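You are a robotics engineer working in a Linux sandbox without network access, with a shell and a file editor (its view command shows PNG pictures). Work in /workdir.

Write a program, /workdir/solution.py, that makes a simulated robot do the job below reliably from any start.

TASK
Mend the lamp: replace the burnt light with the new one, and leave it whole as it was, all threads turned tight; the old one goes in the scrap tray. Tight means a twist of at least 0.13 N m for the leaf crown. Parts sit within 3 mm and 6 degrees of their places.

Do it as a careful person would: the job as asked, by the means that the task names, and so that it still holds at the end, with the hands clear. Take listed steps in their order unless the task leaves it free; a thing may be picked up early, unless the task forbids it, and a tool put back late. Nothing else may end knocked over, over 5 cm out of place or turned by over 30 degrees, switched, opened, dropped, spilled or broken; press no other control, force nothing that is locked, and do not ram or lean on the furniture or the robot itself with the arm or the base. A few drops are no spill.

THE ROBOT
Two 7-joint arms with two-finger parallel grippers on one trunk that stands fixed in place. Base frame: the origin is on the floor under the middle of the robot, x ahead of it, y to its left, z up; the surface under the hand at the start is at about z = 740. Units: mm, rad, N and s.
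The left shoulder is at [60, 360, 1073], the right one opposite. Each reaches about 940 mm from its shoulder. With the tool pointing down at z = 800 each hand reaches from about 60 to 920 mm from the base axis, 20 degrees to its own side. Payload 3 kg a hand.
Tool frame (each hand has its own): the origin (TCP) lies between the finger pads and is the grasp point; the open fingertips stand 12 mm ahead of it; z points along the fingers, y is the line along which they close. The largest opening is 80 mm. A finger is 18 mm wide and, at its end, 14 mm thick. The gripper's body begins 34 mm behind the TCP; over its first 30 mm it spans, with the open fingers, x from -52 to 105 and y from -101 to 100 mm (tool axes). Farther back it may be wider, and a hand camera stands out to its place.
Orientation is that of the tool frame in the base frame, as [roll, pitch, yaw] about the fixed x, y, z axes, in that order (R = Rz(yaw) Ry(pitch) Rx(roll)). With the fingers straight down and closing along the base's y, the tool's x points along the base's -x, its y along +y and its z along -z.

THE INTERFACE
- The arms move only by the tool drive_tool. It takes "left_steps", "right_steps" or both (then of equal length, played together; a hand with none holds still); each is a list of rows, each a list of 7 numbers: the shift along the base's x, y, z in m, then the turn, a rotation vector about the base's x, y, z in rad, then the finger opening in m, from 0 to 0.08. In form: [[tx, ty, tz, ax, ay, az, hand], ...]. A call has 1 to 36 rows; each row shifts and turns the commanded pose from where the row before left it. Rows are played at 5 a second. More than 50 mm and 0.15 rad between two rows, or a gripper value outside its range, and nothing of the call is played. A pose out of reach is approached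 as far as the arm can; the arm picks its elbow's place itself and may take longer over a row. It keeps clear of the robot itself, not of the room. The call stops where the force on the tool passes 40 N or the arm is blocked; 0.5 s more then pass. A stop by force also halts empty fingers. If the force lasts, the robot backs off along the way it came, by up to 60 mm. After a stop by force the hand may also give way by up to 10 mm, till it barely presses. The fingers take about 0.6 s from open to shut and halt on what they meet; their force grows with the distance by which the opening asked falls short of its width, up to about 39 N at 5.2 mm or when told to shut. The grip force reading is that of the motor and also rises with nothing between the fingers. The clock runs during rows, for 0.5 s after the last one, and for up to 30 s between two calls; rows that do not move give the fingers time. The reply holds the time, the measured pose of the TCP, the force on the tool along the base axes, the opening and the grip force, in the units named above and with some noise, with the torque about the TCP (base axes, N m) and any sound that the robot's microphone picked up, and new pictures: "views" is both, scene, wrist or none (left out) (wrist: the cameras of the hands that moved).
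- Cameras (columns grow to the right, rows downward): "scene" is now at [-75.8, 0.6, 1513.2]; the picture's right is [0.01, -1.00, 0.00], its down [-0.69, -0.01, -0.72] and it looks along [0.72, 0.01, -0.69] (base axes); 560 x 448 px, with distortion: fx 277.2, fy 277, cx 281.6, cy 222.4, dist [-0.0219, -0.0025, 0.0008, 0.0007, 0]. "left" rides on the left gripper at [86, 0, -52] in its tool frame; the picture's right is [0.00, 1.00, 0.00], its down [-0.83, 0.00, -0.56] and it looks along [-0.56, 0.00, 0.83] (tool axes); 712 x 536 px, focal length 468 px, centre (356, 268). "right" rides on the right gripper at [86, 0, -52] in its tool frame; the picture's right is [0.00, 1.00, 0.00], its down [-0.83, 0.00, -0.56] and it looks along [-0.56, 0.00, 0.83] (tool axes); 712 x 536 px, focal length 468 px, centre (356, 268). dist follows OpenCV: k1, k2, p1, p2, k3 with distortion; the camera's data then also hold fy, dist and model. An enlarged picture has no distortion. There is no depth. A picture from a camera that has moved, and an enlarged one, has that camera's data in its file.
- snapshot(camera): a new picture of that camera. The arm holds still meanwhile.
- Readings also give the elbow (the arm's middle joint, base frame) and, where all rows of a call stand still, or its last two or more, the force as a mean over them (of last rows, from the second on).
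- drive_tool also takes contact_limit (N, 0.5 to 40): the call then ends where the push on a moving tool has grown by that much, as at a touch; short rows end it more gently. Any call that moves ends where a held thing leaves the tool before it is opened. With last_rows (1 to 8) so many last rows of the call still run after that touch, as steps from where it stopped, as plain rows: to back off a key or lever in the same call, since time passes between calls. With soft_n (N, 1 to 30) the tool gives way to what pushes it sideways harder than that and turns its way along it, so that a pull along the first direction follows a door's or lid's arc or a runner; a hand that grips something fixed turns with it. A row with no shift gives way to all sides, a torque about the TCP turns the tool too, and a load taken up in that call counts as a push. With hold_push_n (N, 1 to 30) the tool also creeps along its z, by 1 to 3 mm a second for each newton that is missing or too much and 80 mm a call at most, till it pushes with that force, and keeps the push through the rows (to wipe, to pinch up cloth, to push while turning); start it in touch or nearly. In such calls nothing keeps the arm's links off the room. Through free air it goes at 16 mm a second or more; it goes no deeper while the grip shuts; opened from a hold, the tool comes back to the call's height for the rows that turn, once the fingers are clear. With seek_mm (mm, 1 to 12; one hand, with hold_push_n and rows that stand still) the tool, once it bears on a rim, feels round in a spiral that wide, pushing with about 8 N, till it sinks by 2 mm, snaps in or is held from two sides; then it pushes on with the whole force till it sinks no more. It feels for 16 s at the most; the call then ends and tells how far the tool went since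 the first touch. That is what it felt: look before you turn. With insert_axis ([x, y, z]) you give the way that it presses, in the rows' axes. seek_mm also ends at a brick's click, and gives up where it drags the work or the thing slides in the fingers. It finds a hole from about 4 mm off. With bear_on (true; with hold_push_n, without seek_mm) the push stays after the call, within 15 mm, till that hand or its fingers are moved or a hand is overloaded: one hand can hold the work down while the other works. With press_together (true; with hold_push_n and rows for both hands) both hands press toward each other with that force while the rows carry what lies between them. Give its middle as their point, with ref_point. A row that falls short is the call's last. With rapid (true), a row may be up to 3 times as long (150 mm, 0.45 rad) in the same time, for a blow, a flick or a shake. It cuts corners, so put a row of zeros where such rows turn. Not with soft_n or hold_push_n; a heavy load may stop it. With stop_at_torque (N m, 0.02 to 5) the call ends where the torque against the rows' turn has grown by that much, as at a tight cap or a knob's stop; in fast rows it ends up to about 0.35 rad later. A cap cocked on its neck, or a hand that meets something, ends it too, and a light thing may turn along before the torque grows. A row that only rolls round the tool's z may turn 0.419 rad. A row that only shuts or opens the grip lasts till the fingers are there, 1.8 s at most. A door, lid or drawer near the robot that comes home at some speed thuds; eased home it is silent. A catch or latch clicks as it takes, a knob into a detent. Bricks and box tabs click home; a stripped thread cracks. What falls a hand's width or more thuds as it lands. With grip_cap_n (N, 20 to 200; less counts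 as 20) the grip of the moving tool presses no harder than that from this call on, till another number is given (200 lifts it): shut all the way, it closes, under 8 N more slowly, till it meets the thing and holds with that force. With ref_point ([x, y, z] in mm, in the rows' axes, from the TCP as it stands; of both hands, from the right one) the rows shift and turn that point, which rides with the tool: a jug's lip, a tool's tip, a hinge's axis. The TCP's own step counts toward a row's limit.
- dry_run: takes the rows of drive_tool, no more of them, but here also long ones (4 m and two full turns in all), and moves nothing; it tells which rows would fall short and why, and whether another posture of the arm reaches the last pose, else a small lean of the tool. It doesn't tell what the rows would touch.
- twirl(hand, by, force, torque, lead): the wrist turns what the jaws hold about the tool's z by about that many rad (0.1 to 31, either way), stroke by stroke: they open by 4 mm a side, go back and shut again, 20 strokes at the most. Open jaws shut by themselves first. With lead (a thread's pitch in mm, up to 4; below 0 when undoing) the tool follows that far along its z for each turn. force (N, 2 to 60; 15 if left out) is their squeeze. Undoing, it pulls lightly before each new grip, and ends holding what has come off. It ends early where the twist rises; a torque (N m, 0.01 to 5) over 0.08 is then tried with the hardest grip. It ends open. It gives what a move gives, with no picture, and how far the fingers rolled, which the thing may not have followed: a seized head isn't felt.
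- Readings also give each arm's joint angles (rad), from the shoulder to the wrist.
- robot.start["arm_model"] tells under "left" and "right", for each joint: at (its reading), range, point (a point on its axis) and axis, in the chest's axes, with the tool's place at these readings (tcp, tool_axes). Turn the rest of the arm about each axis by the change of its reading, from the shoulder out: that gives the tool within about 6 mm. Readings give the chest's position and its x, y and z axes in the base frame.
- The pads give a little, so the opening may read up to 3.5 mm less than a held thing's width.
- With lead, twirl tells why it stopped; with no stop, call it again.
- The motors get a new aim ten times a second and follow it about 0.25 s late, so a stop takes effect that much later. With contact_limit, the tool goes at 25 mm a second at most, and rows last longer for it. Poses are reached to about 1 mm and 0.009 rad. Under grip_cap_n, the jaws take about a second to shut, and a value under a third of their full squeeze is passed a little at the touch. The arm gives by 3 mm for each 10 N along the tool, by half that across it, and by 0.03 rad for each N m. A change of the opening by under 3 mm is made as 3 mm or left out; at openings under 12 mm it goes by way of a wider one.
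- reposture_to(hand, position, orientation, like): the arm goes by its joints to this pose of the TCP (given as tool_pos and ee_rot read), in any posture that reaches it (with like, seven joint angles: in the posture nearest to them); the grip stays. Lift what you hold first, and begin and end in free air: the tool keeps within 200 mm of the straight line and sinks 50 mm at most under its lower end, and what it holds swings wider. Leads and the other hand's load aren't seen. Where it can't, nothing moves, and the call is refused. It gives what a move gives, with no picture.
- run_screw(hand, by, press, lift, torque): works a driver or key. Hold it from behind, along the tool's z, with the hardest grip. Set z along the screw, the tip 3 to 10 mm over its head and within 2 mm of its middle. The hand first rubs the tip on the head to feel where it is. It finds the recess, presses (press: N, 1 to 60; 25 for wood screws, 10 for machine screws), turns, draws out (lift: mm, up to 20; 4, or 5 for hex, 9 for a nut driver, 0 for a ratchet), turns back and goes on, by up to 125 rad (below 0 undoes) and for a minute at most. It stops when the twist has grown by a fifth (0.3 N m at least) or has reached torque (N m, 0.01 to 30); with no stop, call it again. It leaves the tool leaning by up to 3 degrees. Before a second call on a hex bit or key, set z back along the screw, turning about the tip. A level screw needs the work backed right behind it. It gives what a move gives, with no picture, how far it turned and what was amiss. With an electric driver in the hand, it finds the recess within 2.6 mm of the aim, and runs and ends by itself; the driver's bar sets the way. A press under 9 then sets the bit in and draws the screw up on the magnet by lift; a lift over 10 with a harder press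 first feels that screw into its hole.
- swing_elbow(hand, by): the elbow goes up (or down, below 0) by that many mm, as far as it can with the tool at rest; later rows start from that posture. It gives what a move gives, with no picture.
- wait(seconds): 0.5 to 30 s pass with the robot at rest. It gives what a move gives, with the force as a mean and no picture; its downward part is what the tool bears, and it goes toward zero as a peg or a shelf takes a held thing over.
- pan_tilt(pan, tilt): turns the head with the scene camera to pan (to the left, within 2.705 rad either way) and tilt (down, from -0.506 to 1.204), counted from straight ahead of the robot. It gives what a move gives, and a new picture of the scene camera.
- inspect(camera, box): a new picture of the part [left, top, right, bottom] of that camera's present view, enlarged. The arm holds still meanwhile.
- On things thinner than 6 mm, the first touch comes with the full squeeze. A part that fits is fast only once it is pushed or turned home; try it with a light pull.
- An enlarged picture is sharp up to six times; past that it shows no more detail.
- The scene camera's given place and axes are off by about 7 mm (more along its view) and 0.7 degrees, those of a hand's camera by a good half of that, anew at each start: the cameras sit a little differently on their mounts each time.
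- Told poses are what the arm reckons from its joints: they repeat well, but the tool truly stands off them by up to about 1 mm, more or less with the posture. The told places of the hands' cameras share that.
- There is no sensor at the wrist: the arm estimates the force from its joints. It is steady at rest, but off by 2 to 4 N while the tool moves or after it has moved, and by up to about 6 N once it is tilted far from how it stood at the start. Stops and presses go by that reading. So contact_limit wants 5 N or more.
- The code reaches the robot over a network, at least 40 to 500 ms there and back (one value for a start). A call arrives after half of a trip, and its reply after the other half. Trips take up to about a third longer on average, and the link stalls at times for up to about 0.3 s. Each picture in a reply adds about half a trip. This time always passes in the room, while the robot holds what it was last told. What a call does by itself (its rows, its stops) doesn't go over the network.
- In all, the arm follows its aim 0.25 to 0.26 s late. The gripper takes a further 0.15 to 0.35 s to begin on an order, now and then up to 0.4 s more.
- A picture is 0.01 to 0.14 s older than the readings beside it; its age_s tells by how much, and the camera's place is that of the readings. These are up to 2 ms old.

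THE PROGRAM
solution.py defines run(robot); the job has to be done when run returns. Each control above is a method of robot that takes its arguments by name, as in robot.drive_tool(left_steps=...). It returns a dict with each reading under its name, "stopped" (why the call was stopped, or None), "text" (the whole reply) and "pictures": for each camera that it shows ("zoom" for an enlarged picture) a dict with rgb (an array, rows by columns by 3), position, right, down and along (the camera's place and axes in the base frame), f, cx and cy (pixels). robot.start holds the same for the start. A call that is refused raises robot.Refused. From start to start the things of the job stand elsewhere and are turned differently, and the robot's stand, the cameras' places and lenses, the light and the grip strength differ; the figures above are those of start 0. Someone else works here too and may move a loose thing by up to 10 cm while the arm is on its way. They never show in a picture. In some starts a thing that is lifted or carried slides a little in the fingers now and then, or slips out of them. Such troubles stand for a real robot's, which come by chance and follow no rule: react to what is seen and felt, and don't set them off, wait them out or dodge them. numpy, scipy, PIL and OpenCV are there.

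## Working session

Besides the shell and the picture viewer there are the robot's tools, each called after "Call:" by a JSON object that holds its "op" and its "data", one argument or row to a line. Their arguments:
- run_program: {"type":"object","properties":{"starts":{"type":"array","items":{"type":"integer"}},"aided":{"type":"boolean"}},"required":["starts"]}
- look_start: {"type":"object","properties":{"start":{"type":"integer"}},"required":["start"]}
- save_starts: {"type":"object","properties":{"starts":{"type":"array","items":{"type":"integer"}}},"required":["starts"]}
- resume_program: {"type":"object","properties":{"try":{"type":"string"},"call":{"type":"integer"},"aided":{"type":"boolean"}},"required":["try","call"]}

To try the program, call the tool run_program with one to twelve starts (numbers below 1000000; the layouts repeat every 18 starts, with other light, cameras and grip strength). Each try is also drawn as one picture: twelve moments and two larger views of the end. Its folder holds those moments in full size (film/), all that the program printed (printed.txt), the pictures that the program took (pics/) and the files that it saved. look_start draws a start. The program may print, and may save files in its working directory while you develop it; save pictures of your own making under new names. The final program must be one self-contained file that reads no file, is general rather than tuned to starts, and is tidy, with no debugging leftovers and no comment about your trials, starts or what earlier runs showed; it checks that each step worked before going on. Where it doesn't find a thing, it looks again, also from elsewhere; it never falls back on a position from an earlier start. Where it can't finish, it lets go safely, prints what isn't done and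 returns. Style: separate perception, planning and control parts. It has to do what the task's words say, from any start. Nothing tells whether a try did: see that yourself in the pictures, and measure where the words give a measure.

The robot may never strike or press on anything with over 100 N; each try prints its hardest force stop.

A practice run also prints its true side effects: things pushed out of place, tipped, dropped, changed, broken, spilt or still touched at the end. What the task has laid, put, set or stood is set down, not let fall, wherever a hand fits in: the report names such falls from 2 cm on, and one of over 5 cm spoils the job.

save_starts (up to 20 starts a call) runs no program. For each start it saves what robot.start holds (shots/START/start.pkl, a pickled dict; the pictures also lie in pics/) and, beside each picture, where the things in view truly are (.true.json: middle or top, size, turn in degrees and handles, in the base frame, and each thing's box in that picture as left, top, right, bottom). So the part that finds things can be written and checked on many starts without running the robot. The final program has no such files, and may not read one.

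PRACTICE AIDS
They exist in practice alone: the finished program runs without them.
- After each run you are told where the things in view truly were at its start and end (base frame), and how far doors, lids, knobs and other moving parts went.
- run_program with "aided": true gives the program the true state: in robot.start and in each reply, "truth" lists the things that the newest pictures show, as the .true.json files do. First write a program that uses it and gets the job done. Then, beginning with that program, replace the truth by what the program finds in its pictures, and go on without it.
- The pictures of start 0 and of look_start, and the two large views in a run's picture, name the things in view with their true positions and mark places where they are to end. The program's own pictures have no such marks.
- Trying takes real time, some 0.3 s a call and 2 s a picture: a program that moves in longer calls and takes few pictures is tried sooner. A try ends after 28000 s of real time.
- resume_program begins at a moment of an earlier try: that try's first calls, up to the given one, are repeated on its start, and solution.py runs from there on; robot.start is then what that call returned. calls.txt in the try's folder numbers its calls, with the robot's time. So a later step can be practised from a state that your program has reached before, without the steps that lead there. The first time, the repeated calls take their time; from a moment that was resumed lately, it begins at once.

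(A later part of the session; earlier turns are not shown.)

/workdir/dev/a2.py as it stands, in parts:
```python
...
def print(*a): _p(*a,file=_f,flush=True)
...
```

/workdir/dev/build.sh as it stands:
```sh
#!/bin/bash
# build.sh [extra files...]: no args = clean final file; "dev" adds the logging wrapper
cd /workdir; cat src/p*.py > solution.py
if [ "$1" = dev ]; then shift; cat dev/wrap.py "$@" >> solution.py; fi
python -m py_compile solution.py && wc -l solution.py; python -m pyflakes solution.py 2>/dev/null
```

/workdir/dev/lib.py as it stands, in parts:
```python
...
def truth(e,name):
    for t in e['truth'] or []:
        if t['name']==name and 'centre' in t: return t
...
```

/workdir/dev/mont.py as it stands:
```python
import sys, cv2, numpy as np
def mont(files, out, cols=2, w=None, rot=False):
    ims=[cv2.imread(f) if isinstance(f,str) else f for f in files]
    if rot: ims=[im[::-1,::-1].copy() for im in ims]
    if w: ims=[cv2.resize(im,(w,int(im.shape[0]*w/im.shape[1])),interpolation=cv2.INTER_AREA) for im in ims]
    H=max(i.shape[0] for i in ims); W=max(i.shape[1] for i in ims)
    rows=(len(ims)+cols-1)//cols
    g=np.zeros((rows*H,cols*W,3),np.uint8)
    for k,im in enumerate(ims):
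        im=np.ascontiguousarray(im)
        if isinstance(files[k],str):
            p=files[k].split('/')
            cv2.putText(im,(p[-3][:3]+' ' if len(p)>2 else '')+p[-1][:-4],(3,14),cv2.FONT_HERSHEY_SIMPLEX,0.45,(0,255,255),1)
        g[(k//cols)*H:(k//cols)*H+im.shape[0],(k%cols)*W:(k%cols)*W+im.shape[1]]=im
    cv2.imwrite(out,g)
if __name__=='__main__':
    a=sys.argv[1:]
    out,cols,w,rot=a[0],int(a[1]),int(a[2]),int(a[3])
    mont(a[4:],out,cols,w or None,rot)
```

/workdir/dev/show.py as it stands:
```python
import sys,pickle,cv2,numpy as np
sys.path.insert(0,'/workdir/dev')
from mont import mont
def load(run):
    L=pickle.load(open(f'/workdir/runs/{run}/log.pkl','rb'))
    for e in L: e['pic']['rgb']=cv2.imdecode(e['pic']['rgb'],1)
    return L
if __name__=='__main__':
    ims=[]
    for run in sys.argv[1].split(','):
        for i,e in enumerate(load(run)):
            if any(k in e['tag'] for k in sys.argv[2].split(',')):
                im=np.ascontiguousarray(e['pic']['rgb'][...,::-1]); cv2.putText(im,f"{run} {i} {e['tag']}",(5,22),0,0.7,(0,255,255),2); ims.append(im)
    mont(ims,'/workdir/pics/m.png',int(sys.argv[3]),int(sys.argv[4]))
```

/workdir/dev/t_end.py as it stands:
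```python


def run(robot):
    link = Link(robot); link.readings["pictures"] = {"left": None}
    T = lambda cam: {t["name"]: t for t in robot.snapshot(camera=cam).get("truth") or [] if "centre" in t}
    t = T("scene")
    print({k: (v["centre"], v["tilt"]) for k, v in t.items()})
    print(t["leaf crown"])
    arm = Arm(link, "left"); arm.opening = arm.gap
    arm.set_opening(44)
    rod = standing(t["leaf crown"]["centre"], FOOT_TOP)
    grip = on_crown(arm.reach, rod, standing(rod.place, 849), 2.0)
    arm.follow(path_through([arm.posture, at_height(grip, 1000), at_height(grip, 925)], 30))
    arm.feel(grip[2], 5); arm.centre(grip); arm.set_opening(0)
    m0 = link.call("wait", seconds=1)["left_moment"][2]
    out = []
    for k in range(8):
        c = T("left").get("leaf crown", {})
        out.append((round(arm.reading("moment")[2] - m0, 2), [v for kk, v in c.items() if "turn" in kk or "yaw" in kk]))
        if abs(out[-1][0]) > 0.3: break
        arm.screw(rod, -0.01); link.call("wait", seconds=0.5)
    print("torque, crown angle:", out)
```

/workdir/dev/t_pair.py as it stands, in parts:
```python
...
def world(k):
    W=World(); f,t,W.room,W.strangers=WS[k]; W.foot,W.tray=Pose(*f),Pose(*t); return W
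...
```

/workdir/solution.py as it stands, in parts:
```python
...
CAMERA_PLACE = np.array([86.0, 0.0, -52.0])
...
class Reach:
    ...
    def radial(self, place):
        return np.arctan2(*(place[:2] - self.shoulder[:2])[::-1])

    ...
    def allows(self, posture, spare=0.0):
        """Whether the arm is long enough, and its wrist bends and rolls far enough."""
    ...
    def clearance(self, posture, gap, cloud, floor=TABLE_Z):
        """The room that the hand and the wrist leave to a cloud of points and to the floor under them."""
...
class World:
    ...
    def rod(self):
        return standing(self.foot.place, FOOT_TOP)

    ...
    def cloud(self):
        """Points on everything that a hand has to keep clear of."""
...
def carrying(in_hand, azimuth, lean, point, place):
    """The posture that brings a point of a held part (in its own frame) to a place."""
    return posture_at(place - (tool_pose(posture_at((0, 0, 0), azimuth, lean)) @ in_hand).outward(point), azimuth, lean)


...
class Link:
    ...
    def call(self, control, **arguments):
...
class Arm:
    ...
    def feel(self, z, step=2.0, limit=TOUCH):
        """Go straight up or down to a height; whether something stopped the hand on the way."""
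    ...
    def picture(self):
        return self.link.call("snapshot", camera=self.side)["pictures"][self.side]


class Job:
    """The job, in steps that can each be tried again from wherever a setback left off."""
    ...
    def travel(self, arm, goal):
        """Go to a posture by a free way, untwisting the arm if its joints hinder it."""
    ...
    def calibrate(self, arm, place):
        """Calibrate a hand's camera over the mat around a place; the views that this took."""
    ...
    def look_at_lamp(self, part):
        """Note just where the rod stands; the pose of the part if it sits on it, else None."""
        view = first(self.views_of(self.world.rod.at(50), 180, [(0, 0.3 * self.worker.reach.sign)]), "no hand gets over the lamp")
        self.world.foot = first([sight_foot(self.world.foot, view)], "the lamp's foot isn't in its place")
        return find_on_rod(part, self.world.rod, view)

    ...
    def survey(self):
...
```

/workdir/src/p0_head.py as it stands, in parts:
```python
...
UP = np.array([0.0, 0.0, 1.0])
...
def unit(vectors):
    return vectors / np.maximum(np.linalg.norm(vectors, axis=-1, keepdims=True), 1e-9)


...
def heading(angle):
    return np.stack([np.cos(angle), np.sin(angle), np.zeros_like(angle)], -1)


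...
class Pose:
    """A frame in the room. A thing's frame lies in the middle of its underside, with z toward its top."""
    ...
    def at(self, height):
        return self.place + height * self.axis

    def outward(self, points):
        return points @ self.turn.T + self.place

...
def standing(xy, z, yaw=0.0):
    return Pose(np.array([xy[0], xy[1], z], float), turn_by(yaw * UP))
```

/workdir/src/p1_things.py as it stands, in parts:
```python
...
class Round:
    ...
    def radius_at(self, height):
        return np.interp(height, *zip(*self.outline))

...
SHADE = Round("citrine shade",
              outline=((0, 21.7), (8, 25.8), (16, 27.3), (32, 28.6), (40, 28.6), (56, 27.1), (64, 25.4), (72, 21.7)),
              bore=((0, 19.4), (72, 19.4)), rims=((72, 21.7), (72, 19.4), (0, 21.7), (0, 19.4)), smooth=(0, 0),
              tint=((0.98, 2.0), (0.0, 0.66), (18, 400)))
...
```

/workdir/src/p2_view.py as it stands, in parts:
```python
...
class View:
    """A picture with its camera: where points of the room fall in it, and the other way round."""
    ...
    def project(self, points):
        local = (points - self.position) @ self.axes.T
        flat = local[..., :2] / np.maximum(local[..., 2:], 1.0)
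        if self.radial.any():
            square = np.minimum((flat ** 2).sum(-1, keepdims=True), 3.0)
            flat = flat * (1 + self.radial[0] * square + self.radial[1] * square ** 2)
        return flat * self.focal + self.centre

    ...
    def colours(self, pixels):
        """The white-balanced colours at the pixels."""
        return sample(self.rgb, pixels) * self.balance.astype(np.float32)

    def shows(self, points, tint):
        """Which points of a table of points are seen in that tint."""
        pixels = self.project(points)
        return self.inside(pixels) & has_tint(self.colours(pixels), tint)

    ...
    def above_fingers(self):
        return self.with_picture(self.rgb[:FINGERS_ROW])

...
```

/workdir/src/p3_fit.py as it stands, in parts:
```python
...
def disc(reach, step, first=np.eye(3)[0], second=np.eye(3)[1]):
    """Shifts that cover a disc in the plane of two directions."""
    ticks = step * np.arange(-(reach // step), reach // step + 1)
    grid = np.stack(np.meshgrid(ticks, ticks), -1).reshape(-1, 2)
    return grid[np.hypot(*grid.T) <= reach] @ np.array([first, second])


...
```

```bash
cd /workdir; P=runs/043_start298/pics; python dev/mont.py pics/m.png 8 160 0 $(ls $P/*.png | sort -t/ -k4 -n | tail -n +13) && echo ok; cat dev/lib.py
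```

```text
ok
import sys,glob,time,pickle,os
os.environ['OMP_NUM_THREADS']=os.environ['OPENBLAS_NUM_THREADS']='1'
sys.path.insert(0,'/workdir/dev'); os.chdir('/workdir')
from show import load
from mont import mont
for _f in sorted(glob.glob('src/p*.py')): exec(compile(open(_f).read(),_f,'exec'))
np.set_printoptions(suppress=True,precision=2,linewidth=200)
MOUNTS=pickle.load(open('dev/mounts.pkl','rb'))
BY={s.name:s for s in (NEW_LIGHT,BURNT_LIGHT,DIFFUSER,SHADE,COLLAR,CROWN,FOOT,TRAY)}
def truth(e,name):
    for t in e['truth'] or []:
        if t['name']==name and 'centre' in t: return t
def frames(pat):
    for f in sorted(glob.glob(f'runs/{pat}/log.pkl')):
        run=f.split('/')[1]; L=load(run)
        if run not in MOUNTS:
            MOUNTS[run]=calibrate_mount([e['pic'] for e in L if e['side']=='left' and e['tag'] in('start','cal')],np.ones(3)); pickle.dump(MOUNTS,open('dev/mounts.pkl','wb'))
        bal=white_balance([e['pic'] for e in L if e['side']=='left' and e['tag'] in('start','cal')])
        for i,e in enumerate(L):
            if e['side']=='left':
                e['run'],e['i']=run,i; e['view']=View(e['pic'],MOUNTS[run] if MOUNTS[run] is not None else np.zeros(6),bal); yield e
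def crop(view,items,text='',size=320,half=None):
    pts=[edges_in(view,s,p)[1] for s,p in items]; a=np.concatenate(pts); c=(a.min(0)+a.max(0))/2; h=half or max(40,np.ptp(a,axis=0).max()*0.6)
    k=size/2/h; im=cv2.warpAffine(np.ascontiguousarray(view.rgb[...,::-1]),np.array([[k,0,size/2-k*c[0]],[0,k,size/2-k*c[1]]]),(size,size),flags=cv2.INTER_CUBIC)
    for q in (a-c)*k+size/2: cv2.circle(im,tuple(int(v) for v in np.round(q*16)),14,(255,0,255),-1,cv2.LINE_AA,4)
    cv2.putText(im,text,(3,13),0,0.42,(0,255,255),1,cv2.LINE_AA); return im
def shots(pat):
    for f in sorted(glob.glob(f'runs/{pat}/log.pkl')):
        run=f.split('/')[1]
        for i,e in enumerate(load(run)):
            if e['side']!='scene' and e['mount'] is not None:
                e['run'],e['i']=run,i; e['view']=v=View(e['pic'],e['mount'],e['balance']); e['tool']=Pose(e['p'],e['R'])
                e['parts']={BY[k]:Pose(*p) for k,p in e['parts'].items()}; v.known=dict(e['parts'])
                for k in('foot','tray'): e[k]=e[k] and Pose(*e[k])
                if e['load']: e['load']=(BY[e['load'][0]],Pose(*e['load'][1])); v.known[e['load'][0]]=e['tool']@e['load'][1]
                yield e
def true_pose(e,part):
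    t=truth(e,part.name); return t and standing(t['centre'],t['foot_top_z'][0])
def world_of(run):
    L=load(run); k=[i for i,e in enumerate(L) if e['foot']][0]; e=[x for x in L[k:] if x['side']==L[k-1]['side'] and x['mount'] is not None][0]; W=World(); W.foot=Pose(*e['foot']); W.tray=Pose(*e['tray'])
    vs=[View(x['pic'],balance=white_balance([x['pic']])) if x['side']=='scene' else View(x['pic'],e['mount'],e['balance']) for x in L[:k]]
    W.bare=np.any([bare_mat(v.above_fingers() if i else v,W.grid) for i,v in enumerate(vs)],0); W.map_table(W.bare); W.views=vs; return W
```

View /workdir/pics/m.png

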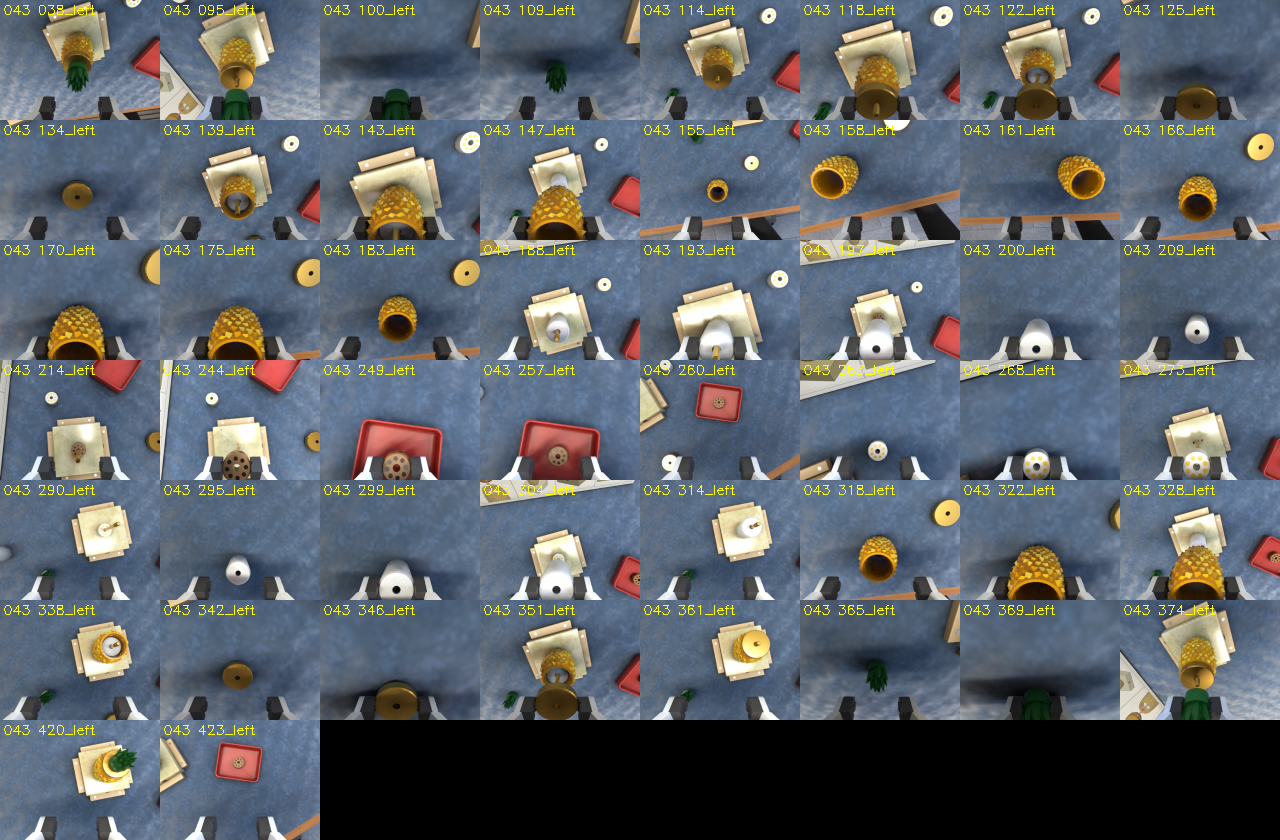

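```bash
cd /workdir && python - <<'EOF' && echo ok
import sys,cv2; sys.path.insert(0,'dev')
from mont import mont
P='runs/043_start298/pics/'; Q='runs/041_start294/pics/'
a=lambda f:cv2.resize(cv2.imread(f)[240:536,170:540],None,fx=1.7,fy=1.7,interpolation=cv2.INTER_CUBIC)
b=lambda f:cv2.resize(cv2.imread(f)[210:470,195:520],(629,503),interpolation=cv2.INTER_CUBIC)
mont([a(P+'143_left.png'),a(P+'322_left.png'),b(Q+'367_left.png'),b(P+'318_left.png')],'pics/m.png',2)
EOF
```

```text
ok
```

View /workdir/pics/m.png

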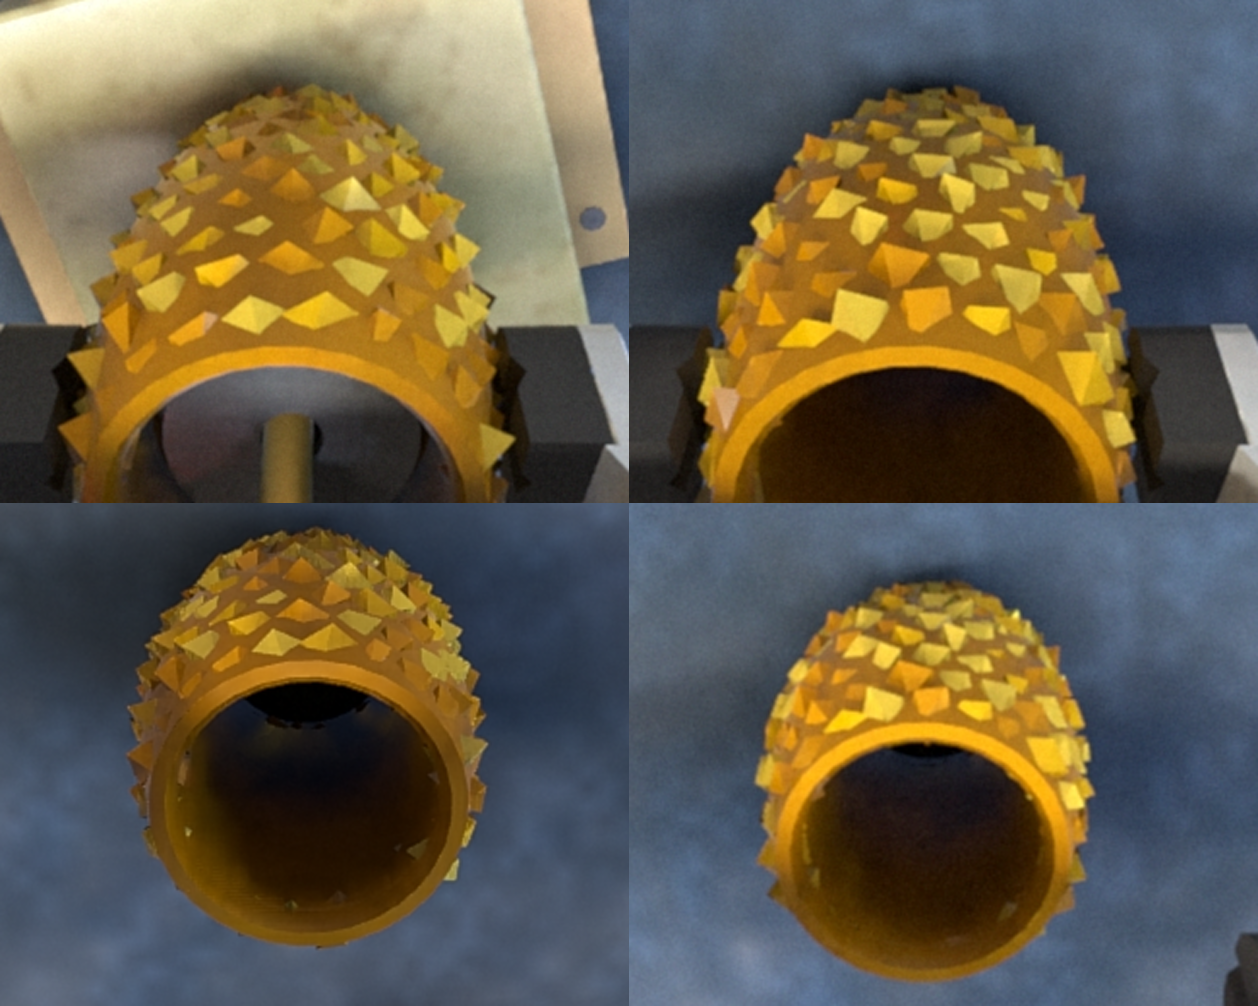

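```bash
cd /workdir && cat dev/mk_seek.py; cat dev/show.py | head -12; nproc; grep -c "SEE find_part citrine shade \[" runs/0[2-3]*/log.txt | grep -v ":0" | tr '\n' ' '; ls runs/*/log.pkl | wc -l; grep -m3 -B3 "SEE find_part citrine shade \[" runs/039_start279/log.txt | cut -c1-140; grep -m14 PIC runs/039_start279/log.txt
```

```text
# collect logged seek views into dev/seek.pkl (wide views and close pairs, with truth)
from lib import *
try: C=pickle.load(open('dev/seek.pkl','rb'))
except Exception: C=[]
done={c['run'] for c in C}
for f in sorted(glob.glob(f'runs/{sys.argv[1]}/log.pkl')):
    run=f.split('/')[1]
    if run in done or run in ('027_start165',) or run[:3] in ('029','030','031'): continue
    L=pickle.load(open(f,'rb')); W=world_of(run); prev=None; TR={}
    for i,e in enumerate(L):
        for t in e['truth'] or []:
            if 'centre' in t: TR[t['name']]=dict(t,i=i)
        if 'seek' not in e['tag'] or 'calibrate' in e['tag']: prev=None; continue
        miss=[n for n in ('new light','burnt light','frosted diffuser','citrine shade','brass collar','leaf crown') if n not in e['parts'] and not(e['load'] and e['load'][0]==n)][0]
        wide=e['pic']['position'][2]>1045
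        if not wide and prev is None: prev=e; continue
        es=[e] if wide else [prev,e]; prev=None; t=TR.get(miss)
        C.append(dict(run=run,i=i,part=miss,wide=wide,pics=[(x['pic'],x['mount'],x['balance']) for x in es],parts=e['parts'],foot=e['foot'],tray=e['tray'],room=W.room,truth=t if t and t['i']>=i-(not wide) else None))
pickle.dump(C,open('dev/seek.pkl','wb')); print(len(C))
import sys,pickle,cv2,numpy as np
sys.path.insert(0,'/workdir/dev')
from mont import mont
def load(run):
    L=pickle.load(open(f'/workdir/runs/{run}/log.pkl','rb'))
    for e in L: e['pic']['rgb']=cv2.imdecode(e['pic']['rgb'],1)
    return L
if __name__=='__main__':
    ims=[]
    for run in sys.argv[1].split(','):
        for i,e in enumerate(load(run)):
            if any(k in e['tag'] for k in sys.argv[2].split(',')):
2
runs/020_start10/log.txt:2 runs/020_start3/log.txt:4 runs/020_start4/log.txt:6 runs/020_start5/log.txt:2 runs/020_start9/log.txt:2 runs/021_start1/log.txt:2 runs/021_start10/log.txt:6 runs/021_start3/log.txt:8 runs/021_start4/log.txt:6 runs/021_start5/log.txt:8 runs/023_start13/log.txt:4 runs/023_start14/log.txt:4 runs/023_start16/log.txt:2 runs/023_start18/log.txt:2 runs/023_start23/log.txt:2 runs/023_start24/log.txt:2 runs/024_start44/log.txt:2 runs/024_start50/log.txt:2 runs/025_start137/log.txt:2 runs/026_start150/log.txt:2 runs/026_start151/log.txt:1 runs/026_start154/log.txt:2 runs/026_start159/log.txt:2 runs/026_start160/log.txt:2 runs/027_start158/log.txt:6 runs/027_start163/log.txt:2 runs/027_start164/log.txt:2 runs/027_start170/log.txt:6 runs/028_start176/log.txt:4 runs/028_start179/log.txt:2 runs/031_start182/log.txt:2 runs/031_start194/log.txt:2 runs/032_start200/log.txt:2 runs/032_start208/log.txt:2 runs/033_start209/log.txt:2 runs/033_start213/log.txt:2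 runs/033_start214/log.txt:2 runs/033_start215/log.txt:4 runs/033_start219/log.txt:2 runs/038_start265/log.txt:2 runs/038_start266/log.txt:2 runs/038_start267/log.txt:2 runs/038_start268/log.txt:2 runs/038_start269/log.txt:2 runs/038_start270/log.txt:2 runs/038_start271/log.txt:2 runs/038_start272/log.txt:2 runs/038_start273/log.txt:3 runs/038_start274/log.txt:2 runs/038_start275/log.txt:4 runs/038_start276/log.txt:2 222
#5 PIC 0 survey>scene_views
#8 PIC 1 survey>calibrate
#11 PIC 2 survey>calibrate
#14 PIC 3 survey>calibrate
#17 PIC 4 survey>calibrate
#20 PIC 5 survey>calibrate
#23 PIC 6 locate>seek>views_of>look
#26 PIC 7 locate>seek>views_of>look
#29 PIC 8 locate>seek>views_of>look
#33 PIC 9 take_off>pick>unscrew>close_in>look
#76 PIC 10 take_off>park>carry>lift>unthread>look_in_hand>look
#80 PIC 11 take_off>park>carry>look_in_hand>look
#88 PIC 12 take_off>park>set_down>look
#92 PIC 13 take_off>pick>close_in>look
```

```bash
cd /workdir && cat > dev/mk_studs.py <<'EOF'
from lib import *
import subprocess
runs=[f.split('/')[1] for f in subprocess.getoutput(r'grep -l "SEE find_part citrine shade \[" runs/0[2-9]*/log.txt').split()]
C=[]; S='citrine shade'
for run in runs:
    try: L=pickle.load(open(f'runs/{run}/log.pkl','rb'))
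    except Exception as x: print(run,x); continue
    cal=[e for e in L if e['tag']=='survey calibrate'][-5:]
    if len(cal)<5: print(run,'nocal'); continue
    m=[e for e in L if e['side']==cal[0]['side'] and e['mount'] is not None][0]
    far=[e for e in L if 'unscrew close_in' in e['tag']][:1]
    foot=[e for e in L if e['foot']][0]['foot']
    cases=[]; TR=None
    for i,e in enumerate(L[:-1]):
        t=truth(e,S)
        if 'seek' in e['tag'] and S not in e['parts'] and not(e['load'] and e['load'][0]==S) and S in L[i+1]['parts']:
            es=[x for x in L[i-1:i+1] if 'seek' in x['tag']]
            nxt=[x for x in L[i+1:] if x['tag'].endswith('close_in look') and S in x['parts'] and np.allclose(x['parts'][S][0],L[i+1]['parts'][S][0]) and np.hypot(*(x['p']-x['parts'][S][0])[:2])<70][:1]
            cases.append(dict(i=i,pics=[(x['pic'],x['mount'],x['balance']) for x in es],near=[(x['pic'],x['mount'],x['balance']) for x in nxt],pose=L[i+1]['parts'][S],truth=t))
    C.append(dict(run=run,foot=foot,mem=[(e['pic'],m['mount'],m['balance']) for e in cal]+[(e['pic'],e['mount'],e['balance']) for e in far],cases=cases))
pickle.dump(C,open('dev/studs.pkl','wb')); print(len(C),sum(len(c['cases']) for c in C))
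EOF
cd dev && time python mk_studs.py
```

```text
020_start3 [Errno 2] No such file or directory: 'runs/020_start3/log.pkl'
021_start10 [Errno 2] No such file or directory: 'runs/021_start10/log.pkl'
021_start3 [Errno 2] No such file or directory: 'runs/021_start3/log.pkl'
021_start4 [Errno 2] No such file or directory: 'runs/021_start4/log.pkl'
021_start5 [Errno 2] No such file or directory: 'runs/021_start5/log.pkl'
024_start44 [Errno 2] No such file or directory: 'runs/024_start44/log.pkl'
026_start151 [Errno 2] No such file or directory: 'runs/026_start151/log.pkl'
027_start158 [Errno 2] No such file or directory: 'runs/027_start158/log.pkl'
027_start163 [Errno 2] No such file or directory: 'runs/027_start163/log.pkl'
027_start170 [Errno 2] No such file or directory: 'runs/027_start170/log.pkl'
032_start200 [Errno 2] No such file or directory: 'runs/032_start200/log.pkl'
032_start208 [Errno 2] No such file or directory: 'runs/032_start208/log.pkl'
033_start213 [Errno 2] No such file or directory: 'runs/033_start213/log.pkl'
033_start215 [Errno 2] No such file or directory: 'runs/033_start215/log.pkl'
37 43
real	0m3.166s
user	0m0.982s
sys	0m1.380s
```

```bash
cd /workdir && cat > dev/studlib.py <<'EOF'
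from lib import *
C=pickle.load(open('dev/studs.pkl','rb'))
def V(p,m,b): return View(dict(p,rgb=cv2.imdecode(p['rgb'],1)),m,b)
INSET=1.0
def stud_map(pose, views, raw=False):
    heights, around = np.arange(2.0, SHADE.height - 1), heading(np.linspace(0, 2 * np.pi, 160, endpoint=False))
    radii = SHADE.radius_at(heights) - INSET
    points = pose.outward(radii[:, None, None] * around + heights[:, None, None] * UP)
    normals = unit(around - np.gradient(radii)[:, None, None] * UP) @ pose.turn.T
    total = weights = 0
    for view in views:
        view=view.above_fingers()
        pixels = view.project(points); colours = view.colours(pixels)
        facing = (normals * unit(view.position - points)).sum(-1)
        weight = np.maximum(facing - 0.25, 0) ** 2 * view.shows(points, SHADE.tint)
        hue = np.log((colours[..., 1] + 4) / (colours[..., 0] + 4))
        hue = hue - cv2.GaussianBlur(hue * weight, (0, 0), 6) / (cv2.GaussianBlur(weight, (0, 0), 6) + 1e-9)
        total, weights = total + hue * weight, weights + weight
    return total / (weights + 0.02)
EOF
cat > dev/t_st1.py <<'EOF'
from studlib import *
ims=[]
def im(m,t):
    a=cv2.resize(np.clip(128+m[::-1]*700,0,255).astype(np.uint8),None,fx=2,fy=2); a=np.dstack([a]*3).copy(); cv2.putText(a,t,(2,132),0,0.4,(0,255,255),1); a[:2]=a[:,:2]=(255,0,0); return a
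for c in C[::4]:
    mem=stud_map(standing(c['foot'][0],768),[V(*p) for p in c['mem']]); k=c['cases'][0]; P=Pose(*k['pose'])
    ims+=[im(mem,c['run']),im(stud_map(P,[V(*p) for p in k['pics']]),f"tilt {np.degrees(P.tilt):.0f} true {k['truth'] and k['truth']['tilt']}")]
mont(ims,'pics/m.png',4)
EOF
cd dev && python t_st1.py && echo ok
```

```text
ok
```

View /workdir/pics/m.png

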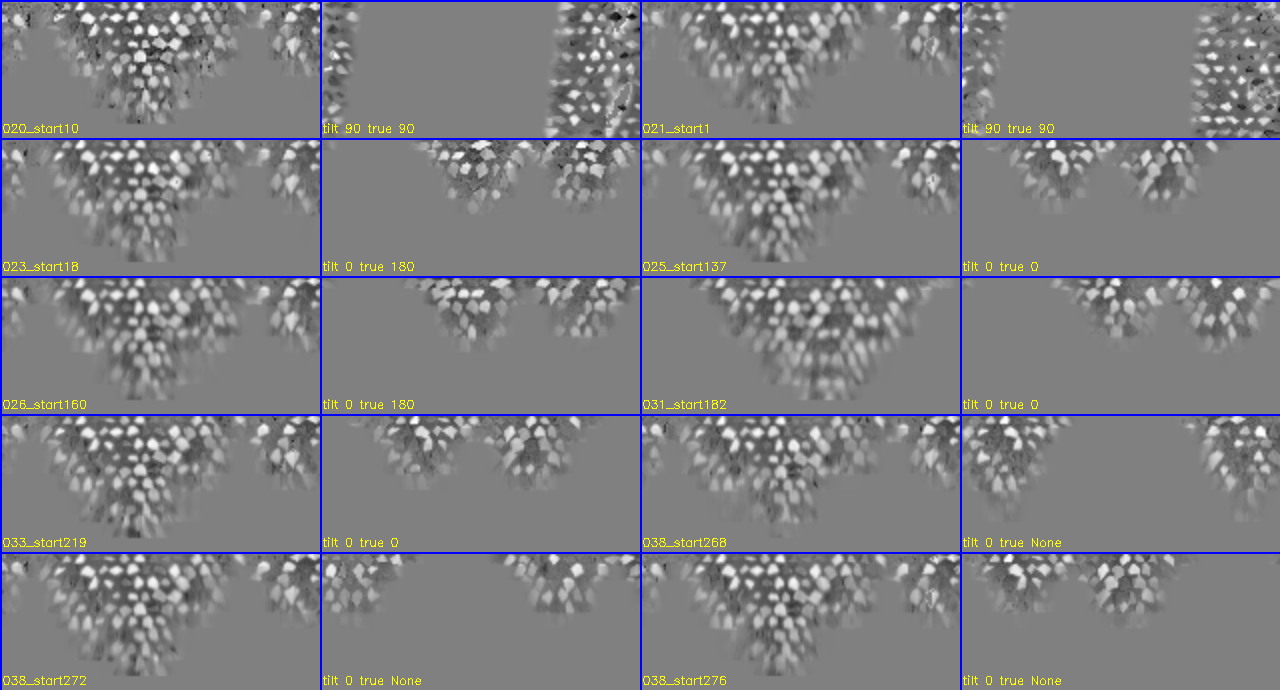

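```bash
cd /workdir && cat > dev/t_st2.py <<'EOF'
from studlib import *
def likeness(a,b):
    wide=np.pad(np.tile(a,2),((3,3),(0,0))).astype(np.float32)
    return cv2.matchTemplate(wide,b.astype(np.float32),cv2.TM_CCORR_NORMED).max()
for c in C:
    mem=stud_map(standing(c['foot'][0],768),[V(*p) for p in c['mem']])
    for k in c['cases']:
        P=Pose(*k['pose']); o=[]
        for pics in (k['pics'],k['pics']+k['near']):
            m=stud_map(P,[V(*p) for p in pics]); o+=[likeness(mem,m),likeness(mem,m[::-1,::-1])]
        print(c['run'],f"{np.degrees(P.tilt):.0f} true {k['truth'] and k['truth']['tilt']}",np.array(o))
EOF
cd dev && python t_st2.py | sort -k2,2n -k4,4
```

```text
020_start4 0 true 0 [0.42 0.03 0.46 0.03]
020_start9 0 true 0 [0.53 0.07 0.62 0.06]
023_start23 0 true 0 [0.57 0.02 0.69 0.02]
024_start50 0 true 0 [0.58 0.02 0.63 0.02]
025_start137 0 true 0 [0.53 0.04 0.65 0.03]
027_start164 0 true 0 [0.54 0.02 0.55 0.02]
031_start182 0 true 0 [0.67 0.04 0.62 0.03]
031_start194 0 true 0 [0.37 0.04 0.32 0.03]
033_start219 0 true 0 [0.57 0.04 0.66 0.03]
023_start13 0 true 180 [0.26 0.03 0.25 0.03]
023_start18 0 true 180 [0.24 0.03 0.23 0.03]
026_start160 0 true 180 [0.25 0.04 0.25 0.03]
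026_start159 0 true None [0.23 0.04 0.2  0.04]
033_start209 0 true None [0.24 0.05 0.26 0.06]
038_start265 0 true None [0.58 0.05 0.61 0.05]
038_start266 0 true None [0.58 0.05 0.62 0.05]
038_start267 0 true None [0.38 0.03 0.46 0.03]
038_start268 0 true None [0.53 0.04 0.53 0.04]
038_start269 0 true None [0.34 0.06 0.35 0.06]
038_start270 0 true None [0.36 0.07 0.36 0.07]
038_start271 0 true None [0.52 0.03 0.63 0.02]
038_start272 0 true None [0.31 0.03 0.37 0.03]
038_start273 0 true None [0.33 0.04 0.38 0.04]
038_start274 0 true None [0.36 0.1  0.38 0.09]
038_start275 0 true None [0.61 0.05 0.71 0.05]
038_start275 0 true None [0.66 0.06 0.7  0.05]
038_start276 0 true None [0.59 0.04 0.7  0.03]
020_start4 89 true 90 [0.13 0.15 0.13 0.15]
020_start10 90 true 90 [0.15 0.41 0.16 0.41]
020_start4 90 true 90 [0.15 0.15 0.15 0.15]
020_start5 90 true 90 [0.18 0.21 0.19 0.21]
021_start1 90 true 90 [0.26 0.19 0.25 0.18]
023_start13 90 true 90 [0.19 0.35 0.19 0.36]
023_start14 90 true 90 [0.15 0.23 0.15 0.23]
023_start14 90 true 90 [0.17 0.36 0.17 0.37]
023_start16 90 true 90 [0.14 0.17 0.14 0.17]
023_start24 90 true 90 [0.17 0.13 0.18 0.13]
026_start150 90 true 90 [0.19 0.17 0.19 0.17]
026_start154 90 true 90 [0.19 0.16 0.19 0.16]
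028_start176 90 true 90 [0.19 0.14 0.2  0.14]
028_start176 90 true 90 [0.19 0.15 0.2  0.16]
028_start179 90 true 90 [0.18 0.35 0.18 0.35]
033_start214 90 true 90 [0.43 0.19 0.43 0.19]
```

```bash
cd /workdir && cat > dev/r_studs.py <<'EOF'


def run(robot):
    import pickle
    robot.start["pictures"] = {s: robot.snapshot(camera=s)["pictures"][s] for s in ("left", "right")}
    job = Job(robot); job.survey(); arm, world = job.worker, job.world
    print(world.foot.place, job.look_at_lamp(SHADE))
    out = []
    for turn in np.linspace(-0.3, 5.0, 12):
        az = arm.reach.radial(world.rod.place) + turn
        for far, lean in ((190, -0.55), (180, -0.4), (160, -0.3), (140, -0.2)):
            p = carrying(Pose(np.zeros(3)), az, lean, CAMERA_PLACE, world.rod.place + far * heading(az)); p[2] = 915
            if arm.reach.allows(p, 2) and arm.reach.clearance(p, 80, world.cloud()) > 12:
                try: job.travel(arm, p)
                except Setback as s: print(s); continue
                job.link.call("wait", seconds=0.7)
                out.append((arm.picture(), arm.mount, arm.balance)); print(round(turn, 1), far, end="; "); break
    pickle.dump((world.foot.place, out), open("studs.pkl", "wb"))
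EOF
cat src/p*.py dev/r_studs.py > solution.py; head -4 runs/041_start294/calls.txt
```

```text
1 0.3 s dry_run
2 4.5 s drive_tool
3 4.9 s dry_run
4 9.2 s drive_tool
```

Call:
{"op": "resume_program", "data": {
  "try": "041_start294",
  "call": 2
}}

```text
start 294: the program ran to its end; ended at 112 s after 73 calls; force stops 0; side effects: none; picture: runs/048_start294/film.png
truly, at the start (base frame, mm): citrine shade middle [635.0, 160.0, 804.0], turned -90.0 degrees; brass collar middle [635.0, 160.0, 842.0], turned -90.0 degrees; new light middle [523.0, 114.0, 748.0], turned 66.0 degrees; leaf crown middle [635.0, 160.0, 871.0], turned -90.0 degrees; scrap tray top [519.0, -16.0, 744.0], turned -107.0 degrees; marble lamp foot middle [635.0, 160.0, 800.0], turned -90.0 degrees; scrap tray middle [519.0, -16.0, 751.0], turned -107.0 degrees; pineapple lamp leaflet middle [904.0, 232.0, 873.0], turned -87.0 degrees
truly, at the end (base frame, mm): citrine shade middle [635.0, 160.0, 804.0], turned -90.0 degrees; brass collar middle [635.0, 160.0, 842.0], turned -90.0 degrees; leaf crown middle [635.0, 160.0, 871.0], turned -90.0 degrees; marble lamp foot middle [635.0, 160.0, 800.0], turned -90.0 degrees; scrap tray middle [519.0, -16.0, 751.0], turned -107.0 degrees; pineapple lamp leaflet middle [904.0, 232.0, 873.0], turned -87.0 degrees
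[635.46277795 160.20970717 740.01041019] Pose(place=array([635.52546298, 159.42175742, 773.96121779]), turn=array([[ 9.99999986e-01,  1.99648531e-07, -1.64829721e-04],
       [-1.27748713e-07,  9.99999905e-01,  4.36206526e-04],
       [ 1.64829793e-04, -4.36206499e-04,  9.99999891e-01]]))
-0.3 160; 0.2 140; 0.7 140; 1.1 180; 1.6 190; 2.1 190; 2.6 190; 3.1 190; 3.6 190; 4.0 190; 4.5 190;
```

```bash
cd /workdir && dev/build.sh; ls -d runs/04[89]*; ls runs/048*
```

```text
1998 solution.py
runs/048_start294
calls.txt
film
film.png
pics
printed.txt
solution.py
studs.pkl
```

```bash
cd /workdir && cat > dev/t_st3.py <<'EOF'
import studlib
from studlib import *
foot,out=pickle.load(open('runs/048_start294/studs.pkl','rb'))
views=[View(*o) for o in out]; pose=standing(foot,768); ims=[]
for ins in (1,2.5,4):
    studlib.INSET=ins
    m=stud_map(pose,views); print(ins,m.std())
    ims.append(np.dstack([cv2.resize(np.clip(110+m[::-1]*700,0,255).astype(np.uint8),None,fx=4,fy=4)]*3))
v=views[7]; c=v.project(pose.at(36)).astype(int); ims.append(cv2.resize(v.rgb[c[1]-92:c[1]+92,c[0]-120:c[0]+120,::-1],None,fx=1.5,fy=1.5))
mont(ims,'pics/m.png',2)
studlib.INSET=2.5; m=stud_map(pose,views); print(np.round(m.mean(1)*100).astype(int))
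EOF
cd dev && python t_st3.py && echo ok
```

```text
1 0.056505705238263086
2.5 0.05176745765134779
4 0.04593355124494204
[ 0 -1 -1 -1 -1  0  1  2  2  0 -1 -1  1  3  3  2  0 -1  0  0  1  0 -1 -2 -1  1  3  3  1 -2 -2  0  3  4  2 -1 -3 -3  0  2  2 -1 -3 -3 -1  4  5  2 -2 -3 -3  1  4  2  0 -3 -3  0  4  5  2 -2 -3 -2  1  3
  0 -2 -2]
ok
```

View /workdir/pics/m.png

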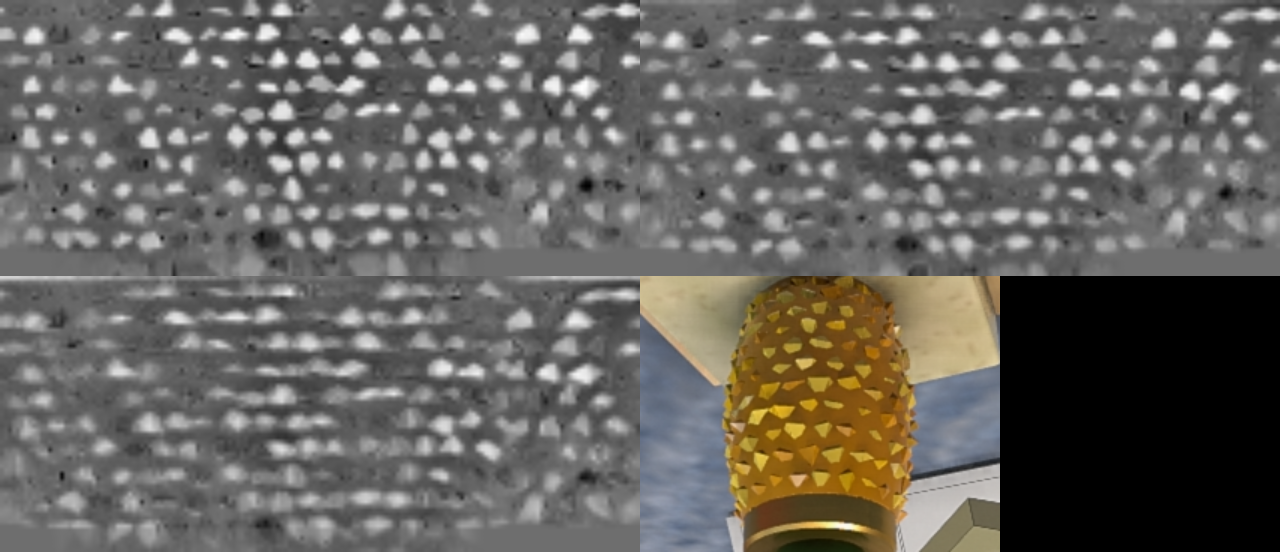

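```bash
cd /workdir && cat > dev/t_st4.py <<'EOF'
import studlib
from studlib import *
foot,out=pickle.load(open('runs/048_start294/studs.pkl','rb'))
views=[View(*o) for o in out]; pose=standing(foot,768)
def match(a,b):
    wide=np.pad(np.tile(a,2),((3,3),(0,0))).astype(np.float32)
    r=cv2.matchTemplate(wide,b.astype(np.float32),cv2.TM_CCORR_NORMED); return r.max(),np.unravel_index(r.argmax(),r.shape)
for ins in (-0.5,0.3,1,1.7):
    studlib.INSET=ins; mem=stud_map(pose,views); R=[]
    for c in C:
        for k in c['cases']:
            P=Pose(*k['pose']); m=stud_map(P,[V(*p) for p in k['pics']])
            R.append((round(np.degrees(P.tilt)/90),match(mem,m)[0],match(mem,m[::-1,::-1])[0]))
    R=np.array(R); print(ins,mem.std())
    for nm,s in(('up',(R[:,0]==0)&(R[:,1]>R[:,2])),('inv',(R[:,0]==0)&(R[:,1]<R[:,2])),('ly',R[:,0]==1)):
        hi,lo=R[s,1:].max(1),R[s,1:].min(1); print('  ',nm,s.sum(),'best',np.sort(hi)[:6],'mean',hi.mean().round(2),'wrong max',lo.max().round(2))
EOF
cd dev && python t_st4.py
```

```text
-0.5 0.0525450811728582
   up 27 best [0.14 0.14 0.14 0.15 0.15 0.22] mean 0.28 wrong max 0.17/workdir/dev/t_st4.py:16: RuntimeWarning: Mean of empty slice.
  hi,lo=R[s,1:].max(1),R[s,1:].min(1); print('  ',nm,s.sum(),'best',np.sort(hi)[:6],'mean',hi.mean().round(2),'wrong max',lo.max().round(2))
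numpy/_core/_methods.py:144: RuntimeWarning: invalid value encountered in scalar divide
  ret = ret.dtype.type(ret / rcount)
Traceback (most recent call last):
  File "/workdir/dev/t_st4.py", line 16, in <module>
    hi,lo=R[s,1:].max(1),R[s,1:].min(1); print('  ',nm,s.sum(),'best',np.sort(hi)[:6],'mean',hi.mean().round(2),'wrong max',lo.max().round(2))
                                                                                                                            ~~~~~~^^
ValueError: zero-size array to reduction operation maximum which has no identity
```

```bash
cd /workdir && cat runs/043_start298/pics/183_left.json; echo; grep -n snapshot runs/043_start298/calls.txt | awk '{print NR": "$1}' | sed -n 24,30p | tr '\n' ' '; ls runs/043_start298/pics/*.png | sort -t/ -k4 -n | grep -v "000_\|scene" | grep -n 183_; cat > dev/r_studs2.py <<'EOF'


def run(robot):
    import pickle
    T = {t["name"]: t for t in robot.snapshot(camera="left").get("truth") or [] if "centre" in t}
    print(T["citrine shade"])
    robot.start["pictures"] = {"left": None, "right": None}
    job = Job(robot); arm, world = job.worker, job.world
    place = standing(T["citrine shade"]["centre"], 740).place
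    arm.feel(1000, 5, 12); arm.first_picture = arm.picture()
    world.foot = standing((785, 160), 740)
    job.calibrate(arm, np.array([700., 200, 740]))
    out = []
    for turn in np.linspace(-0.3, 5.1, 13):
        az = arm.reach.radial(place) + turn
        for far, lean in ((190, -0.55), (180, -0.4), (160, -0.3), (140, -0.2)):
            p = carrying(Pose(np.zeros(3)), az, lean, CAMERA_PLACE, place + far * heading(az)); p[2] = 890
            if arm.reach.allows(p, 2) and arm.reach.clearance(p, 80, world.cloud()) > 5:
                try: job.travel(arm, p)
                except Setback as s: print(s); continue
                job.link.call("wait", seconds=0.7)
                out.append((arm.picture(), arm.mount, arm.balance)); print(round(turn, 1), far, end="; "); break
    pickle.dump((place, out), open("studs.pkl", "wb"))
EOF
cat src/p*.py dev/r_studs2.py > solution.py
```

```text
{"position": [626.4, 274.3, 926.9], "right": [-0.1519, -0.9884, -0.0026], "down": [-0.9484, 0.145, 0.2818], "along": [-0.2782, 0.0453, -0.9595], "f": 467.7, "cx": 356.0, "cy": 268.0, "age_s": 0.136}
24: 139:139 25: 143:143 26: 147:147 27: 155:155 28: 159:159 29: 164:164 30: 167:167 27:runs/043_start298/pics/183_left.png
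```

Call:
{"op": "resume_program", "data": {
  "try": "043_start298",
  "call": 155,
  "aided": true
}}

```text
start 298: the program ran to its end; ended at 290 s after 66 calls; force stops 0; side effects: none; picture: runs/049_start298/film.png
truly, at the start (base frame, mm): citrine shade middle [785.0, 160.0, 804.0], turned -90.0 degrees; brass collar middle [785.0, 160.0, 842.0], turned -90.0 degrees; new light middle [835.0, 42.0, 748.0], turned -44.0 degrees; leaf crown middle [785.0, 160.0, 871.0], turned -90.0 degrees; scrap tray top [676.0, -25.0, 744.0], turned -130.0 degrees; scrap tray middle [676.0, -25.0, 751.0], turned -130.0 degrees; marble lamp foot middle [785.0, 160.0, 800.0], turned -90.0 degrees
truly, at the end (base frame, mm): citrine shade middle [563.0, 284.0, 776.0], turned -125.0 degrees; brass collar middle [610.0, 164.0, 747.0], turned -94.0 degrees; new light middle [835.0, 42.0, 748.0], turned -44.0 degrees; leaf crown middle [706.0, 308.0, 762.0], turned 160.0 degrees; scrap tray top [676.0, -25.0, 744.0], turned -130.0 degrees; scrap tray middle [676.0, -25.0, 751.0], turned -130.0 degrees
{'name': 'citrine shade', 'centre': [563.0, 284.0, 776.0], 'size': [56.0, 54.0, 72.0], 'yaw': -125.0, 'tilt': 180, 'foot_top_z': [740.0, 812.0]}
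-0.3 190; 0.1 190; 0.6 190; 1.0 190; 1.5 190; 2.0 190; 2.4 190; 2.8 160; 3.3 160; 3.8 180; 4.2 190; 4.6 190;
```

```bash
cd /workdir && dev/build.sh; ls runs/049*
```

```text
1998 solution.py
calls.txt
film
film.png
pics
printed.txt
solution.py
studs.pkl
```

```bash
cd /workdir && cat > dev/t_st5.py <<'EOF'
import studlib
from studlib import *
studlib.INSET=0.8
foot,out=pickle.load(open('runs/048_start294/studs.pkl','rb'))
top=stud_map(standing((635,160),768),[View(*o) for o in out])
place,out2=pickle.load(open('runs/049_start298/studs.pkl','rb'))
def sharp(c,z,o):
    vs=[View(*x) for x in o]; r=[(stud_map(standing(c+s,z),vs).std(),tuple(s)) for s in disc(1.1,0.5)]; print(max(r)); return stud_map(standing(c+max(r)[1],z),vs)
top=sharp(foot,768,out); bot=sharp(place,740,out2)[::-1,::-1]
r=[((top*np.roll(bot,(i,j),(0,1))).sum()/np.linalg.norm(top)/np.linalg.norm(bot),i,j) for i in range(-3,4) for j in range(160)]; print(max(r))
_,i,j=max(r); bot=np.roll(bot,j,1)
w=np.clip((np.arange(69)-20)/28,0,1)[:,None]; full=w*top+(1-w)*bot
pickle.dump(full,open('dev/studmap.pkl','wb')); print(np.round(full.mean(1)*100).astype(int))
mont([np.dstack([cv2.resize(np.clip(110+m[::-1]*700,0,255).astype(np.uint8),None,fx=4,fy=4)]*3) for m in(top,bot,full)],'pics/m.png',2)
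EOF
cd dev && python t_st5.py && echo ok
```

```text
(np.float64(0.05651077785000367), (np.float64(0.0), np.float64(0.0), np.float64(0.0)))
(np.float64(0.05757033451447982), (np.float64(-0.5), np.float64(0.5), np.float64(0.0)))
(np.float64(0.6867975049072625), 1, 66)
[-3  2  5  1 -4 -4 -1  4  5  1 -4 -4 -2  3  6  5  0 -3 -3 -2  1  2 -1 -3 -3 -1  2  4  3  0 -2 -2  1  3  4  2 -1 -3 -2 -1  2  2  0 -3 -3 -2  3  5  3 -1 -3 -3 -1  4  3  0 -3 -3 -1  4  5  2 -2 -3 -3  1
  3  0 -2]
ok
```

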